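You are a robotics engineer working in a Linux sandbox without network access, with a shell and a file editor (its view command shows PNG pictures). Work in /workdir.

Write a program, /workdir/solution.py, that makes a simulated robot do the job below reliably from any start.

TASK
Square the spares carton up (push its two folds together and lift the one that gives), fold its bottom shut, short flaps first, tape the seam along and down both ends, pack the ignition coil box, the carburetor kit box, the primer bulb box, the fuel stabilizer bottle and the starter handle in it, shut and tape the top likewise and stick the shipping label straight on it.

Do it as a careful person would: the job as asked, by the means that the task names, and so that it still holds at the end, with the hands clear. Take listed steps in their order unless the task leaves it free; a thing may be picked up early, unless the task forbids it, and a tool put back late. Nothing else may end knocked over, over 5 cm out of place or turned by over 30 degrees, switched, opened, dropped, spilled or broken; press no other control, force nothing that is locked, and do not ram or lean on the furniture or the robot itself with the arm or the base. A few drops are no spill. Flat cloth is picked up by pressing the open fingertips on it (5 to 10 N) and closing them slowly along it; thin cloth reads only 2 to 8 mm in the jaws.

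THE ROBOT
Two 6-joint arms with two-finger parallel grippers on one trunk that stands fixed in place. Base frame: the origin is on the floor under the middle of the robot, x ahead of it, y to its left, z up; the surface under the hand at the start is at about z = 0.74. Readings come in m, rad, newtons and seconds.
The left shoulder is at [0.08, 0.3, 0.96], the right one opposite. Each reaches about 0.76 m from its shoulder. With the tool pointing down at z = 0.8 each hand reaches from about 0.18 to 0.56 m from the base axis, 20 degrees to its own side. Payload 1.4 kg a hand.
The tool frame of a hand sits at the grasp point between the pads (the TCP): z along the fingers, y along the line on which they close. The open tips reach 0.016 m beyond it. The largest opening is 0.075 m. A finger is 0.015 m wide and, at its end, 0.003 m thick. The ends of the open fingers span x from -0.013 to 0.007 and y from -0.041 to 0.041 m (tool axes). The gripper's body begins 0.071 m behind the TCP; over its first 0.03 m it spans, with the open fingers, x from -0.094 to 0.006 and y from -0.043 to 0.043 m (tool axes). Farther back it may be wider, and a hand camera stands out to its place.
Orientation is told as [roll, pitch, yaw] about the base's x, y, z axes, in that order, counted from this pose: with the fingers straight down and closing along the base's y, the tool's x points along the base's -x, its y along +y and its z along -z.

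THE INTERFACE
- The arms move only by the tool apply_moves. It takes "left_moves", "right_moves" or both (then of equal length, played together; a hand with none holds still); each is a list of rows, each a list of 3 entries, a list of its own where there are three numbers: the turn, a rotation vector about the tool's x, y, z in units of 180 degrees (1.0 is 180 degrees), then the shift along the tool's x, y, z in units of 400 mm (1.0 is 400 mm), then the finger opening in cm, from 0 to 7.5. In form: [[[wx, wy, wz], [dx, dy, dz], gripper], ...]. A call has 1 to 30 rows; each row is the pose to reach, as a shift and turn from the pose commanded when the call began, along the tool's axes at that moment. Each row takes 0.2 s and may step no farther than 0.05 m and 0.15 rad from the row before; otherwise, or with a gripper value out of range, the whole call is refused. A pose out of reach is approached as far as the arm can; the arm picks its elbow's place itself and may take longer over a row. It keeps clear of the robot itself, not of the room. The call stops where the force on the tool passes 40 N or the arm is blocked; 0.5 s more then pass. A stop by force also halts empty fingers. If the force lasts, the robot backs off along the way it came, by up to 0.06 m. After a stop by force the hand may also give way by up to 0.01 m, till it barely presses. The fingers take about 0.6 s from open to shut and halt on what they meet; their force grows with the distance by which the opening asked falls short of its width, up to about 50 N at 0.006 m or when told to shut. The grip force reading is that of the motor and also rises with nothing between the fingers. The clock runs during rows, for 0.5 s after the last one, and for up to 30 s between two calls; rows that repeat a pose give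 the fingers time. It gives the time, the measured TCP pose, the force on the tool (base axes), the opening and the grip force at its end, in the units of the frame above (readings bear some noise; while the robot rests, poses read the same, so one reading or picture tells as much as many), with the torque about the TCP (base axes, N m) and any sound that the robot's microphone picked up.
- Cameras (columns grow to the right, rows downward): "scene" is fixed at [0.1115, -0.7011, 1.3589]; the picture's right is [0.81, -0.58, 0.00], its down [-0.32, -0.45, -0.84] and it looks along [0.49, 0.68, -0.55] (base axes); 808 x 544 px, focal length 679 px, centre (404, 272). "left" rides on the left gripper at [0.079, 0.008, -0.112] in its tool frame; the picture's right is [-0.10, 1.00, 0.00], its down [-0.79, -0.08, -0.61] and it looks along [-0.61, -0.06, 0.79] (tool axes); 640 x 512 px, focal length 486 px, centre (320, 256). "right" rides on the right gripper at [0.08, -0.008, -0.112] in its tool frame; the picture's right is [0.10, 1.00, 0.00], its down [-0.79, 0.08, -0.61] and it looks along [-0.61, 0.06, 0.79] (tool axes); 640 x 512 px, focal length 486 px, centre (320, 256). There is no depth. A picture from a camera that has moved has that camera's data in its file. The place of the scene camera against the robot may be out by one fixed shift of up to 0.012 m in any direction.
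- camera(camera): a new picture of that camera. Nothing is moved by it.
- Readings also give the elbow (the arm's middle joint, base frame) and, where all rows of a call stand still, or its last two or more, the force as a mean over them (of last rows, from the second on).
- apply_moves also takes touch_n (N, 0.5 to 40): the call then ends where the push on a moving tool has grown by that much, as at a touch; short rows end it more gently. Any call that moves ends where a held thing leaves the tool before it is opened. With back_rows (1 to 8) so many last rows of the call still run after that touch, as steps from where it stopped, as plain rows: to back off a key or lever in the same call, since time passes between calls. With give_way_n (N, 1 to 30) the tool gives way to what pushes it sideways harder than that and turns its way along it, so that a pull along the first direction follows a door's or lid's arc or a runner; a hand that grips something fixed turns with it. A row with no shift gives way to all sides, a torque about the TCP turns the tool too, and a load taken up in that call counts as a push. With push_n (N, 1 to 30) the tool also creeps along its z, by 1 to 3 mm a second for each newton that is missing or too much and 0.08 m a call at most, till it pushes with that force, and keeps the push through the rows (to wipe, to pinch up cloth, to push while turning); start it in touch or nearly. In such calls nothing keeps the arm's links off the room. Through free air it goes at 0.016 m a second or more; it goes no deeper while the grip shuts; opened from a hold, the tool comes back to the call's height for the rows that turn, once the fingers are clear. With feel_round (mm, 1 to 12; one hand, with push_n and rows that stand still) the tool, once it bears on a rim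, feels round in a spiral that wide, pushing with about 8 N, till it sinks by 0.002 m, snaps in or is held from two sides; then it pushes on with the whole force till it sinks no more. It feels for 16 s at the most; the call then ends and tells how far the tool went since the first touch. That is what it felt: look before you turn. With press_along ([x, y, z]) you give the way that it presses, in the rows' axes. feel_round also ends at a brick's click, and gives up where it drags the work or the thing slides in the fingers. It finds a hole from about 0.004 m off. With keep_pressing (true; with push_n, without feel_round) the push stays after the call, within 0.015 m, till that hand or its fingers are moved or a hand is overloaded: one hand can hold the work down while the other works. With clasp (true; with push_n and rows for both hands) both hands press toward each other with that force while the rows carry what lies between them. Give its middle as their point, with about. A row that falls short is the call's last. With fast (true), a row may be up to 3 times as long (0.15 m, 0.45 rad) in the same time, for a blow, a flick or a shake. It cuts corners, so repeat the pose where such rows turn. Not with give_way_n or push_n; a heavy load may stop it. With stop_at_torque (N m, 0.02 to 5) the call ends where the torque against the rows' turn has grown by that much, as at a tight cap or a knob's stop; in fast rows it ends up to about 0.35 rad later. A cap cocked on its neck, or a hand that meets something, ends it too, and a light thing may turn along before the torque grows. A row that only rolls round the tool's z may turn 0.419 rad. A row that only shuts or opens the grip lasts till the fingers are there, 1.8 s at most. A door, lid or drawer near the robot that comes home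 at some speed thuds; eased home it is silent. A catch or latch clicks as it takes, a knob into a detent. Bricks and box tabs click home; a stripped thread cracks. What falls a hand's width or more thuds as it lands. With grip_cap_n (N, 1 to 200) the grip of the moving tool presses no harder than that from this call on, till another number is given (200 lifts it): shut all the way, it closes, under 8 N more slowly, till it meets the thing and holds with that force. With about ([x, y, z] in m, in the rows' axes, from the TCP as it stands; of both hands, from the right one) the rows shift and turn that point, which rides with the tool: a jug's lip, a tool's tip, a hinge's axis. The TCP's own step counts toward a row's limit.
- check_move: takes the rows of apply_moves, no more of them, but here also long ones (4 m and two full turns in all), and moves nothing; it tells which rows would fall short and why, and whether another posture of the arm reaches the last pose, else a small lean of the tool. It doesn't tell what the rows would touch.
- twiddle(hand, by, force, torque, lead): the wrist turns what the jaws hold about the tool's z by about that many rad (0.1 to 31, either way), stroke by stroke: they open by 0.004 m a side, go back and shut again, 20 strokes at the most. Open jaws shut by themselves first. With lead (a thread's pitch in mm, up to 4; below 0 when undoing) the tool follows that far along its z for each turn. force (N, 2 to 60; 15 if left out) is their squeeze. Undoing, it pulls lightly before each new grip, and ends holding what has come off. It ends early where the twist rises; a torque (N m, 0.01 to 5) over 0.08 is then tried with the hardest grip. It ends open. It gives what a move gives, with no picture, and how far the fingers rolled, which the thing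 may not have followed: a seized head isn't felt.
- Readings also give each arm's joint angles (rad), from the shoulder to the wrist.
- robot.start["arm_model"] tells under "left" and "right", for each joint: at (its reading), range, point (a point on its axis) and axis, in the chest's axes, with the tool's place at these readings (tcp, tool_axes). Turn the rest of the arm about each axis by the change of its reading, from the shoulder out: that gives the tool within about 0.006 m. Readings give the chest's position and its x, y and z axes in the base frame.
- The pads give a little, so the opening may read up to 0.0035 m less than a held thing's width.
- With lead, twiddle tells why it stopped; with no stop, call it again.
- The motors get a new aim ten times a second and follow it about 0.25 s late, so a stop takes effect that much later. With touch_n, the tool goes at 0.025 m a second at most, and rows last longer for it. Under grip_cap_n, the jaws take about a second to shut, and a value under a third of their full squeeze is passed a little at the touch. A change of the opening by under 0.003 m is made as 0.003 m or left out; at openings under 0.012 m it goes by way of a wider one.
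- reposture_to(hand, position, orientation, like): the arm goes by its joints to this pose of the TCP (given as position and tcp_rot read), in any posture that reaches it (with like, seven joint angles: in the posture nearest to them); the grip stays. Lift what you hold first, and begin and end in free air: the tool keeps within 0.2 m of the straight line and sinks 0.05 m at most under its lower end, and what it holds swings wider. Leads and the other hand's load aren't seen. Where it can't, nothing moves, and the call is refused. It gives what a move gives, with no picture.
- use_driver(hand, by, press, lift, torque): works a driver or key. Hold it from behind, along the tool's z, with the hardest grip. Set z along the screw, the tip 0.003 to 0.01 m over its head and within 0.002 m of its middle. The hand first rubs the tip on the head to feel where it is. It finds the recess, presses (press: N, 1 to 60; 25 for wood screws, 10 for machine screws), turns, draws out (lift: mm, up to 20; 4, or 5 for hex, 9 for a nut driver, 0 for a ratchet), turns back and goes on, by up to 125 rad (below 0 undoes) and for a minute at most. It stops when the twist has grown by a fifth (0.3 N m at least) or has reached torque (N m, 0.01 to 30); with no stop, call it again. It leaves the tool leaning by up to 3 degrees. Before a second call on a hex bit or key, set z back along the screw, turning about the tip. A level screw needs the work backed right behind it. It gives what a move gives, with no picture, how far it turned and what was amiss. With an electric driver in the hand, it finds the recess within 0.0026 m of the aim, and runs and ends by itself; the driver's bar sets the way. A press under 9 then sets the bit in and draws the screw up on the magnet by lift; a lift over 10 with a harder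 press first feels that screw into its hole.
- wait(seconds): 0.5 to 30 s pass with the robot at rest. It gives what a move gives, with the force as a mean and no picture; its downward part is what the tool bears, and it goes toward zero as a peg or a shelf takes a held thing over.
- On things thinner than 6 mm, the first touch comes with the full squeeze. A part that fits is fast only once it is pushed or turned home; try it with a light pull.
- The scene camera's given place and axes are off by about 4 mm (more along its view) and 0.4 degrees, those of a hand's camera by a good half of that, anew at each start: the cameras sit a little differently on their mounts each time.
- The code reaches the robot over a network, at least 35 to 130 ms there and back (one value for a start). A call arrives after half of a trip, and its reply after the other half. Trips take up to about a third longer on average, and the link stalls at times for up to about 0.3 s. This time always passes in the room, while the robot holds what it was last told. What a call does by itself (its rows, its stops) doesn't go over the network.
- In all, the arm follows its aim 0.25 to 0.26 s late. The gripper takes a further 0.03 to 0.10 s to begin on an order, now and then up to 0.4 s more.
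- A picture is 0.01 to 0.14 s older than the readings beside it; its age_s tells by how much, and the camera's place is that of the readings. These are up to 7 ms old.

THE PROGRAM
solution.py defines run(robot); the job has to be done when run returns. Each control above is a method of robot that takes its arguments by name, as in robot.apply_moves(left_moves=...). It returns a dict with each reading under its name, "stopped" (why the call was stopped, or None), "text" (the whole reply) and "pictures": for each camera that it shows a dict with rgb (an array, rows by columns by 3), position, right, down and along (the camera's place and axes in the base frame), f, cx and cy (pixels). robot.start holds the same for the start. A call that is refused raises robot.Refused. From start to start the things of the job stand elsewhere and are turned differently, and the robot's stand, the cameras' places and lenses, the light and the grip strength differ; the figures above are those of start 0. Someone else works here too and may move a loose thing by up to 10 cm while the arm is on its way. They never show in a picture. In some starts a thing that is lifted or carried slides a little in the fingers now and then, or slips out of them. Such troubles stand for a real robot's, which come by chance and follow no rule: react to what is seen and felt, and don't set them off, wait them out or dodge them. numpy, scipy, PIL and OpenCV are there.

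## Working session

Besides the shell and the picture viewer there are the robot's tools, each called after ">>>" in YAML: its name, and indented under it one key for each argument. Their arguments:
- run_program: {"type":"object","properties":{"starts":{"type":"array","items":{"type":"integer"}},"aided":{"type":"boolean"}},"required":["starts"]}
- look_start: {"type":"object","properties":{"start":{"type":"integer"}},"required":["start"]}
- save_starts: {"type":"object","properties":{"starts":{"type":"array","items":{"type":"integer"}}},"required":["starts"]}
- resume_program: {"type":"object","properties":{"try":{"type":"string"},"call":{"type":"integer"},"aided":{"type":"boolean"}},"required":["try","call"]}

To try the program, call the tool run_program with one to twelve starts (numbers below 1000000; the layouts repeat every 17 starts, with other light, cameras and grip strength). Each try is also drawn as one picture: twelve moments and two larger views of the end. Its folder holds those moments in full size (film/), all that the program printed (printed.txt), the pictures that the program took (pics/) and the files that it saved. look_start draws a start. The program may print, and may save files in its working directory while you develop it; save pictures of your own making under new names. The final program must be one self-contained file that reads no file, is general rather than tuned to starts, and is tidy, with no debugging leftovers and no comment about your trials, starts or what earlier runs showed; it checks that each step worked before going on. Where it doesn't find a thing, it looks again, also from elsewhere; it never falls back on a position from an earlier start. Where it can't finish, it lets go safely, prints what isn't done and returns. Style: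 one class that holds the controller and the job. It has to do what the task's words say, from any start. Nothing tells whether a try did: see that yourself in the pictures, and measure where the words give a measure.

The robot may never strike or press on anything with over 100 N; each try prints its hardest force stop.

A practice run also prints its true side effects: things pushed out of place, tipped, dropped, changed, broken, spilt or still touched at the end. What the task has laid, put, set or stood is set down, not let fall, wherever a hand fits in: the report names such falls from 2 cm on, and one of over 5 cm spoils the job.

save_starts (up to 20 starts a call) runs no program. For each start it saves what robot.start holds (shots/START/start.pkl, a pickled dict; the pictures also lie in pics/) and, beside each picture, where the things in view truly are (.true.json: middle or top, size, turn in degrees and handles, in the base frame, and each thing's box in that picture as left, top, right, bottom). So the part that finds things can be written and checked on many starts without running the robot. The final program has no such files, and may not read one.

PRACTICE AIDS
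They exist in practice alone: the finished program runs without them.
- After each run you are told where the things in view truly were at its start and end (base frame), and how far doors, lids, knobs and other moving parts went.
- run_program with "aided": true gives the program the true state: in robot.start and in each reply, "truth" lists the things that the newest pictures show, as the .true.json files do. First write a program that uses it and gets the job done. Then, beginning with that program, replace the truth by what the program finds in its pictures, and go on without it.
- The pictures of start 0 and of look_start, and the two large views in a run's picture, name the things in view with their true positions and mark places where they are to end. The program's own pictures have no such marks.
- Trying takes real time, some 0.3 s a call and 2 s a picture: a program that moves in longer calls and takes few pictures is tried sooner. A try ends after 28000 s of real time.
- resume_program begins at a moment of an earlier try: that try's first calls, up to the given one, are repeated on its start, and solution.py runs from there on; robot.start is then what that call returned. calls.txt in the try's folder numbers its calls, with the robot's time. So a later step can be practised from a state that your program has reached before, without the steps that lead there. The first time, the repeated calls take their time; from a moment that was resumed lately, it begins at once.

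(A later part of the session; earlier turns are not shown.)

```bash
cd /workdir && ls && wc -l src/*.py
```

```text
__pycache__
b.sh
b2.sh
dat.py
e1.py
e10.py
e11.py
e12.py
e12b.py
e13.py
e14.py
e14b.py
e15.py
e16.py
e17.py
e18.py
e19.py
e2.py
e20.py
e21.py
e22.py
e23.py
e24.py
e25.py
e26.py
e27.py
e28.py
e29.py
e3.py
e30.py
e31.py
e32.py
e33.py
e34.py
e35.py
e4.py
e40.py
e41.py
e42.py
e5.py
e6.py
e7.py
e8.py
e9.py
ed.py
f12.py
fake.py
fk.py
geo.py
kin.py
la.sh
lay.py
lg.sh
lib.py
lt.sh
m.sh
mk.py
mont.py
p1.py
p10.py
p11.py
p12.py
p13.py
p14.py
p15.py
p16.py
p16.sh
p17.py
p18.py
p19.py
p2.py
p20.py
p21.py
p22.py
p23.py
p24.py
p25.py
p26.py
p27.py
p28.py
p29.py
p3.py
p30.py
p31.py
p32.py
p33.py
p34.py
p35.py
p36.py
p37.py
p38.py
p39.py
p4.py
p40.py
p41.py
p42.py
p43.py
p44.py
p45.py
p5.py
p6.py
p7.py
p8.py
p9.py
pics
plot.py
pv.py
rs.sh
runs
shots
solution.py
src
start0
sub.py
t1.py
t2.py
t3.py
t3b.py
t4.py
t5.py
t6.py
tmp
tp.py
v
vis.py
   213 src/a_geo.py
   224 src/b_things.py
   245 src/c_see.py
   377 src/d_move.py
   305 src/e_look.py
   279 src/f_arrange.py
   104 src/f_square.py
   226 src/g_job.py
   147 src/h_tape.py
   178 src/i_pack.py
    67 src/j_run.py
   114 src/z_dev.py
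  2479 total
```

```bash
cd /workdir && cat src/e_look.py
```

```text
    # ------------------------------------------------------------ seeing

    def photo(self, source, held=True):
        """Takes a picture; the arms are left out of it, and so is what they hold unless held is False."""
        shot = self.robot.camera(camera=source)["pictures"][source]
        picture = SimpleNamespace(source=source, focal=shot["f"], centre=vec(shot["cx"], shot["cy"]), told=camera_pose(shot))
        if source in HANDS:
            arm, (eye, axes) = self.arm[source], picture.told
            R = axes @ arm.mount[1].T
            q = inverse(arm, eye - R @ arm.mount[0], R)[0]
            picture.q = q[0] + FLEX * (own_weight(arm, q) + self.load_torques(source, q, self.hand[source].push))[0]
        self.place_cameras([picture])
        cover = []
        for h, hand in self.hand.items():
            carried = np.r_[hand_balls(SIDE[h], 100 * self.reading[h + "_width"]), hand.held[:None if held else 0]]
            centres, radii = arm_balls(self.arm[h], self.posture(h), carried)
            cover += list(centres[0][:, None] + (radii + (0.006 if h == source else 0.015))[:, None, None] * unit(CUBE))
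        hidden = shadow(picture, cover)
        hidden[410:] |= source in HANDS
        picture.image = develop(shot["rgb"], hidden)
        if self.tints:
            balance(picture, self.tints[source])
        self.keep(picture, shot, cover)  #D
        return picture

    def photos(self, **options):
        return [self.photo(source, **options) for source in ("scene", *HANDS)]

    def place_cameras(self, pictures):
        """Gives pictures the places from which they were truly taken."""
        for picture in pictures:
            if picture.source == "scene":
                picture.eye, picture.axes = picture.told[0] + self.scene_error[:3], picture.told[1] @ turn(self.scene_error[3:])
        for h, arm in self.arm.items():
            own = [picture for picture in pictures if picture.source == h]
            if own:
                p, R, _, _ = forward(arm, np.array([picture.q for picture in own]) + arm.error[:6])
                eyes = p + arm.error[6:9] + R @ (arm.mount[0] + arm.error[9:12])
                for picture, eye, axes in zip(own, eyes, R @ arm.mount[1] @ turn(arm.error[12:])):
                    picture.eye, picture.axes = eye, axes

    def view(self, h, target, distance, unlike=(), facing=ZERO, held=True, above=11):
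        """Takes a hand, with its fingers shut, to look at a spot, and gives its picture in a list (empty if it can't).

        The arm's posture is as little like those of the pictures given as can be, or else near the present one.
        Where the spot is on a face, facing is its normal. It shows so many degrees above the picture's middle."""
        arm, hand, boxes = self.arm[h], self.hand[h], self.obstacles()
        backs = np.array([level(bearing) * cos(angle) + UP * sin(angle) for bearing in range(0, 360, 15) for angle in range(30, 79, 12)])
        R = np.array([frame(-back, np.cross(back, UP)) for back in backs])[:, None] @ about(UP, np.arange(0, 360, 20))
        R = R.reshape(-1, 3, 3) @ (arm.mount[1] @ about(X, above)).T
        eyes = np.repeat(target + distance * backs, 18, 0)
        p = eyes - R @ arm.mount[0]
        q, others = self.solve(h, p, R)[0], [picture.q for picture in unlike if picture.source == h]
        costs = -0.5 * np.min([norm((q - other) * vec(1.5, 1, 1, 1, 1, 0.6)) for other in others], 0) if others else 0
        costs = costs + 0.08 * np.abs(q - hand.q).sum(1) + 2 * np.maximum(0.1 - SIDE[h] * (p - target)[:, 1], 0)
        costs = costs + 2 * blocked(eyes, eyes + 0.6 * (target - eyes), self.obstacles("unknown"), 1) - 2 * np.repeat(backs @ facing, 18)
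        for _ in range(3):
            k, worth = self.best(h, [(p, R, boxes, (), self.balls(OTHER[h]))], costs, 0)
            if k is None:
                break
            if self.route(h, q[k], 0) is not None:
                self.travel(h, p[k], R[k], 0)
                return [self.photo(h, held)]
            costs = costs + 9 * (norm(q - q[k]) < 0.6)
        print("   no view", h, target)  #D
        return []

    def scan(self, bearings, reaches):
        """Pictures of the table round both arms."""
        pictures = []
        for h in HANDS:
            for bearing, reach in product(bearings, reaches):
                pictures += self.view(h, COLUMN * vec(1, SIDE[h], 1) + reach * level(SIDE[h] * bearing) + TABLE * UP, 0.52)
            self.park(h)
        return pictures

    def match(self, name, thing, pictures, reaches=FAR, spread=(*POSE_SPREAD, 1e-5)):
        """The thing as it best fits the pictures near where it is thought to be, and how well it fits, from 0 to 1.

        The spread tells how far off its x, y, turn and height may be. The gun's handle and roll must both fit,
        since either alone looks the same when it is turned."""
        def changed(values):
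            new = shifted(thing, values)
            if name != "carton":
                return altered(new, origin=new.origin + values[3] * UP)
            return altered(standing(new, skew=new.skew + values[3]), flaps=new.flaps + values[4:].reshape(2, 4))

        if name == "carton":
            loose = [1e-3 if end in thing.taped else 12 if (2 * end - 1) * thing.axes[2, 2] > 0.5 else 1 for end in (BOTTOM, TOP)]
            spread = (*POSE_SPREAD, 1 if thing.taped else 8, *np.repeat(loose, 4))
        spread, others = np.array(spread), self.obstacles(name, "unknown")
        values, share, seen = fit(lambda trial: parts_of(name, changed(trial)), 0 * spread, spread, pictures, reaches, others)
        for part in parts_of(name, changed(values)) * (name == "tape gun"):
            _, own, points = fit(lambda _: [part], (), (), pictures, (), others)
            share = min(share, 0.25 + own * min(1, points / 20))
        return altered(changed(values), seen=seen), share * min(1, seen / 30)

    def seek(self, name, thing, pictures, reach):
        """The likeliest poses of a thing within reach of where it was."""
        face = thing.axes @ SHAPES[name][0][1] if name == "leaflet" else np.eye(3)
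        bearings = np.arange(-60, 61, 10) if name == "carton" and reach < 0.5 else np.arange(0, 360, 10)
        others = self.obstacles(name, "unknown")[1:]
        changes = search(parts_of(name, thing), thing.origin, face, pictures, others, reach, bearings, self.on_table, self.random)
        return [shifted(thing, change) for change in changes]

    def find(self, name, guesses, pictures, reach=0.2):
        """The best match to one of the guesses, or, where none is good, to what lies within reach of them."""
        def better(old, new):
            """A match that is tried later has to be clearly better, and for the carton not just by showing less of it."""
            old_worth, new_worth = ((2 * share - 1) * thing.seen for thing, share in (old, new))
            return new if new[1] > old[1] + 0.02 and (name != "carton" or new_worth > old_worth) else old

        def likeliest():
            return reduce(better, found)

        found = [self.match(name, guess, pictures) for guess in guesses if reach < 0.5]
        for guess in guesses:
            if not found or likeliest()[1] < (0.8 if name == "carton" else 0.7):
                found += [self.match(name, pose, pictures, (0.08, 0.05) * (name == "leaflet") + FAR)
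                          for pose in self.seek(name, guess, pictures, reach)]
        found += [self.match(name, twin, pictures) for twin in twins(name, likeliest()[0])]
        self.judge(name, found)  #D
        return likeliest()

    def calibrate(self, pictures, reaches):
        """Fits the errors of the arms and cameras to the pictures of the things that are known; tells how well they fit."""
        things = {name: thing for name, thing in self.things.items() if name in LOOKS} | {"carton": self.carton}

        def build(values):
            self.arm["left"].error, self.arm["right"].error, self.scene_error = np.split(values[:36], [15, 30])
            self.place_cameras(pictures)
            return [part for (name, thing), change in zip(things.items(), values[36:].reshape(-1, 3))
                    for part in parts_of(name, shifted(thing, change))]

        now = np.r_[self.arm["left"].error, self.arm["right"].error, self.scene_error, np.zeros(3 * len(things))]
        spread = np.r_[ARM_SPREAD, ARM_SPREAD, SCENE_SPREAD, np.tile(POSE_SPREAD, len(things))]
        values, share, _ = fit(build, now, spread, pictures, reaches, FURNITURE)
        self.things.update({name: shifted(thing, change) for (name, thing), change in zip(things.items(), values[36:].reshape(-1, 3))})
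        self.carton = self.things.pop("carton")
        for h in HANDS:
            self.hand[h].q = self.posture(h)
        print("   calibrated", len(pictures), round(share, 2))  #D
        return share

    def slot_depth(self, carton, pictures):
        """How much darker the flat carton is where the slots between the flaps of its upper layer should be."""
        middle, along, _, half = walls(carton)
        spots = middle[3] - along[3] * half[3] + np.outer(np.r_[0.056:0.115:0.006, -0.056:-0.115:-0.006], carton.axes[:, 2])
        spots = spots[:, None] + np.outer(np.linspace(-0.012, 0.012, 17), along[0])
        values = np.concatenate([sample(picture.image, project(picture, spots)[0]) for picture in pictures])
        light = values[values[..., 3].min(1) == 255, :, 2]
        return np.sum(np.median(light, 1) - light.min(1))

    def learn_tints(self, pictures):
        """Takes each camera's tint from the table round the flat carton."""
        spots = (self.carton.origin + self.random.uniform(-0.27, 0.27, (3000, 3))) * vec(1, 1, 0) + TABLE * UP
        spots = spots[np.abs(box_distance(spots, panels(self.carton)).min(1) - 0.04) < 0.025]
        self.tints = {source: table_tint([picture for picture in pictures if picture.source == source], spots)
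                      for source in ("scene", *HANDS)}
        for picture in pictures:
            balance(picture, self.tints[picture.source])

    def find_flat_carton(self, pictures):
        """Finds the flat carton and, from it, roughly the errors of the arms and cameras; adds to the pictures."""
        self.carton = self.seek("carton", flat_carton(0.3, 0, 0), pictures, 0.7)[0]
        for h in HANDS:
            for _ in range(3):
                pictures += self.view(h, self.carton.origin, 0.48, pictures)
            self.park(h)
        self.calibrate(pictures, (0.05, 0.04) + FAR)
        self.carton = max((shifted(self.carton, (0, 0, a)) for a in (0, 180)), key=lambda c: self.slot_depth(c, pictures))
        if self.calibrate(pictures, FAR) < 0.65:
            raise RuntimeError("the flat carton wasn't seen well")
        self.learn_tints(pictures)

    def find_table(self, pictures):
        """Fits the table's top, from the leaflet that stands near its back edge."""
        leaflet = self.things["leaflet"]
        guess = altered(leaflet, origin=leaflet.origin - 0.195 * leaflet.axes[:, 1])

        def top(change):
            return [(shifted(guess, change).origin, shifted(guess, change).axes, vec(0.6, 0.345, 0.0005))]

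        change, share, seen = fit(lambda trial: [(top(trial), "bare")], ZERO, vec(0.04, 0.04, 8), pictures,
                           (0.12, 0.08, 0.05, 0.03, 0.02), self.obstacles()[1:])
        print("   table", change, round(share, 2), seen)  #D
        self.table = top(change)[0]

    def survey(self):
        """Finds all things, and from them the errors of the arms and cameras. The hands stay high till all is known."""
        self.things, self.carton, self.tints = {"unknown": make_thing(ZERO, np.eye(3))}, None, {}
        for h in HANDS:
            self.park(h)
        pictures = [self.photo("scene")]
        for scan in SCANS:
            pictures += self.scan(*scan)
            if self.carton is None:
                self.find_flat_carton(pictures)
            for least in (0.5, 0.38):
                for name in [name for name in ON_TABLE if name not in self.things]:
                    thing, share = self.find(name, [make_thing(vec(0.3, 0, TABLE), np.eye(3))], pictures, 0.7)
                    if share > least:
                        self.things[name] = thing
                self.calibrate(pictures, FAR)
            missing = [name for name in ON_TABLE if name not in self.things]
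            if not missing:
                break
        else:
            raise RuntimeError("not found: " + ", ".join(missing))
        del self.things["unknown"]
        self.find_table(pictures)
        for h, names in (("left", list(SPARES)[:3]), ("right", ("tape gun", "label feeder"))):
            for distance in (0.26, 0.33, 0.26, 0.33):
                pictures += self.view(h, self.carton.origin, distance, pictures)
            for name in names:
                pictures += self.view(h, self.things[name].origin, 0.26, pictures)
            self.park(h)
        self.calibrate(pictures, NEAR)
        if self.match("carton", self.carton, pictures, ())[1] < 0.7:
            raise RuntimeError("the carton has moved while it was being looked at")

    def see_carton(self):
        """Looks where the carton is and in which of the states that it may be in, and at what lies round it; gives the pictures."""
        pictures = []
        for tips in ((), (), (90, 180, 270)):
            for h in HANDS:
                if not self.hand[h].load:
                    pictures += self.view(h, self.carton.origin, 0.44, pictures)
            pictures.append(self.photo("scene"))
            tipped = [standing(self.carton, axes=self.carton.axes @ about(X, tip)) for tip in tips if self.carton.skew > 75]
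            carton, share = self.find("carton", [self.carton, *self.maybe, *tipped], pictures)
            if share > 0.55:
                self.carton, self.maybe = carton, []
                break
        else:
            raise RuntimeError("the carton isn't seen as it should be")
        for name, thing in self.things.items():
            there, share = self.match(name, thing, pictures, ())
            if there.seen > 25 and share < 0.25 and not self.packed(name):
                there, share = self.find(name, [thing], pictures)
                self.things[name] = there if share > 0.7 and norm(there.origin - thing.origin) < 0.13 else thing
        return pictures

    def check_carton(self):
        """Makes sure, just before it is touched, that the carton is still where it was."""
        pictures = self.photos()
        if any(self.match("carton", self.carton, pictures, reaches)[1] < least for reaches, least in (((), 0.3), (NEAR, 0.4))):
            carton, share = self.find("carton", [self.carton], pictures)
            if share > 0.5 and np.ptp([walls(carton)[0], walls(self.carton)[0]], axis=0).max() > 0.012:
                self.carton = carton
                raise RuntimeError("the carton has been moved")

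    def see_near(self, name, h, guess):
        """The thing as it lies near a guess, on whichever of its sides, or None; looks from as many places as it takes."""
        guesses, pictures, likely = [lying(name, guess.origin, axes) for axes in (guess.axes, *RESTS[name])], [], guess
        for distance, count, least in ((0.3, 1, 0.7), (0.42, 4, 0.85), (0.3, 4, 0.5)):
            pictures += self.view(h, vec(*likely.origin[:2], TABLE), distance, pictures) + [self.photo("scene")]
            thing, share = self.find(name, guesses[:count], pictures)
            if share > least - 0.02 * self.failures and self.on_table(thing.origin) > -0.02:
                return thing
            likely = thing if share > 0.35 and count > 1 else guess
        return None

    def see(self, name, h):
        """Looks where a thing lies: near where it was, else all over the table."""
        thing, pictures = self.see_near(name, h, self.things[name]), []
        for scan in SCANS:
            if thing is None:
                pictures += self.scan(*scan)
                likely, share = self.find(name, [lying(name, vec(0.3, 0), axes) for axes in RESTS[name]], pictures, 0.7)
                thing = self.see_near(name, HANDS[int(likely.origin[1] < 0)], likely) if share > 0.3 else None
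        if thing is None:
            raise RuntimeError(f"the {name} isn't to be seen")
        self.things[name] = thing
        return thing

    def approach(self, h, name, grasp, grip):
        """Takes a hand to a pose that is given in a thing's axes, and makes sure from there where the thing lies."""
        old = self.things[name]
        self.travel(h, *gripping(old, grasp), grip)
        pictures = [self.photo(h)]
        (thing, share), *others = [self.match(name, pose, pictures, spread=(0.008, 0.008, 8, 0.006)) for pose in [old] + twins(name, old)]
        print("   approach", name[:7], self.off(name, old), "->", self.off(name, thing), "dz %.0f" % (1e3 * (thing.origin[2] - TABLE)), round(share, 2), thing.seen, [round(o[1], 2) for o in others])  #D
        if share > max([0.6] + [other - 0.15 for _, other in others]) and apart(thing, old) < 0.015:
            self.things[name] = thing
            return
        self.doubts[name] += 1
        if apart(self.see(name, h), old) > 0.015:
            raise RuntimeError(f"the {name} wasn't where it had been")
        self.travel(h, *gripping(self.things[name], grasp), grip)

    def see_held(self, h):
        """Looks how far a spare sits off its planned place between the fingers."""
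        name, (place, axes) = self.hand[h].load, self.hand[h].grasp

        def grasp(change):
            return place + axes @ vec(change[0], 0, change[1]), axes @ about(Y, change[2])

        if name in SPARES:
            change, share, _ = fit(lambda trial: parts_of(name, self.held_thing(h, grasp(trial))), ZERO, vec(0.008, 0.005, 6),
                                   [self.photo(h, held=False)], NEAR, FURNITURE)
            print("   held", name[:7], f"#{self.n}", change, round(share, 2))  #D
            if share > 0.8:
                self.hold(h, name, grasp(0.7 * change[0] * X))
```

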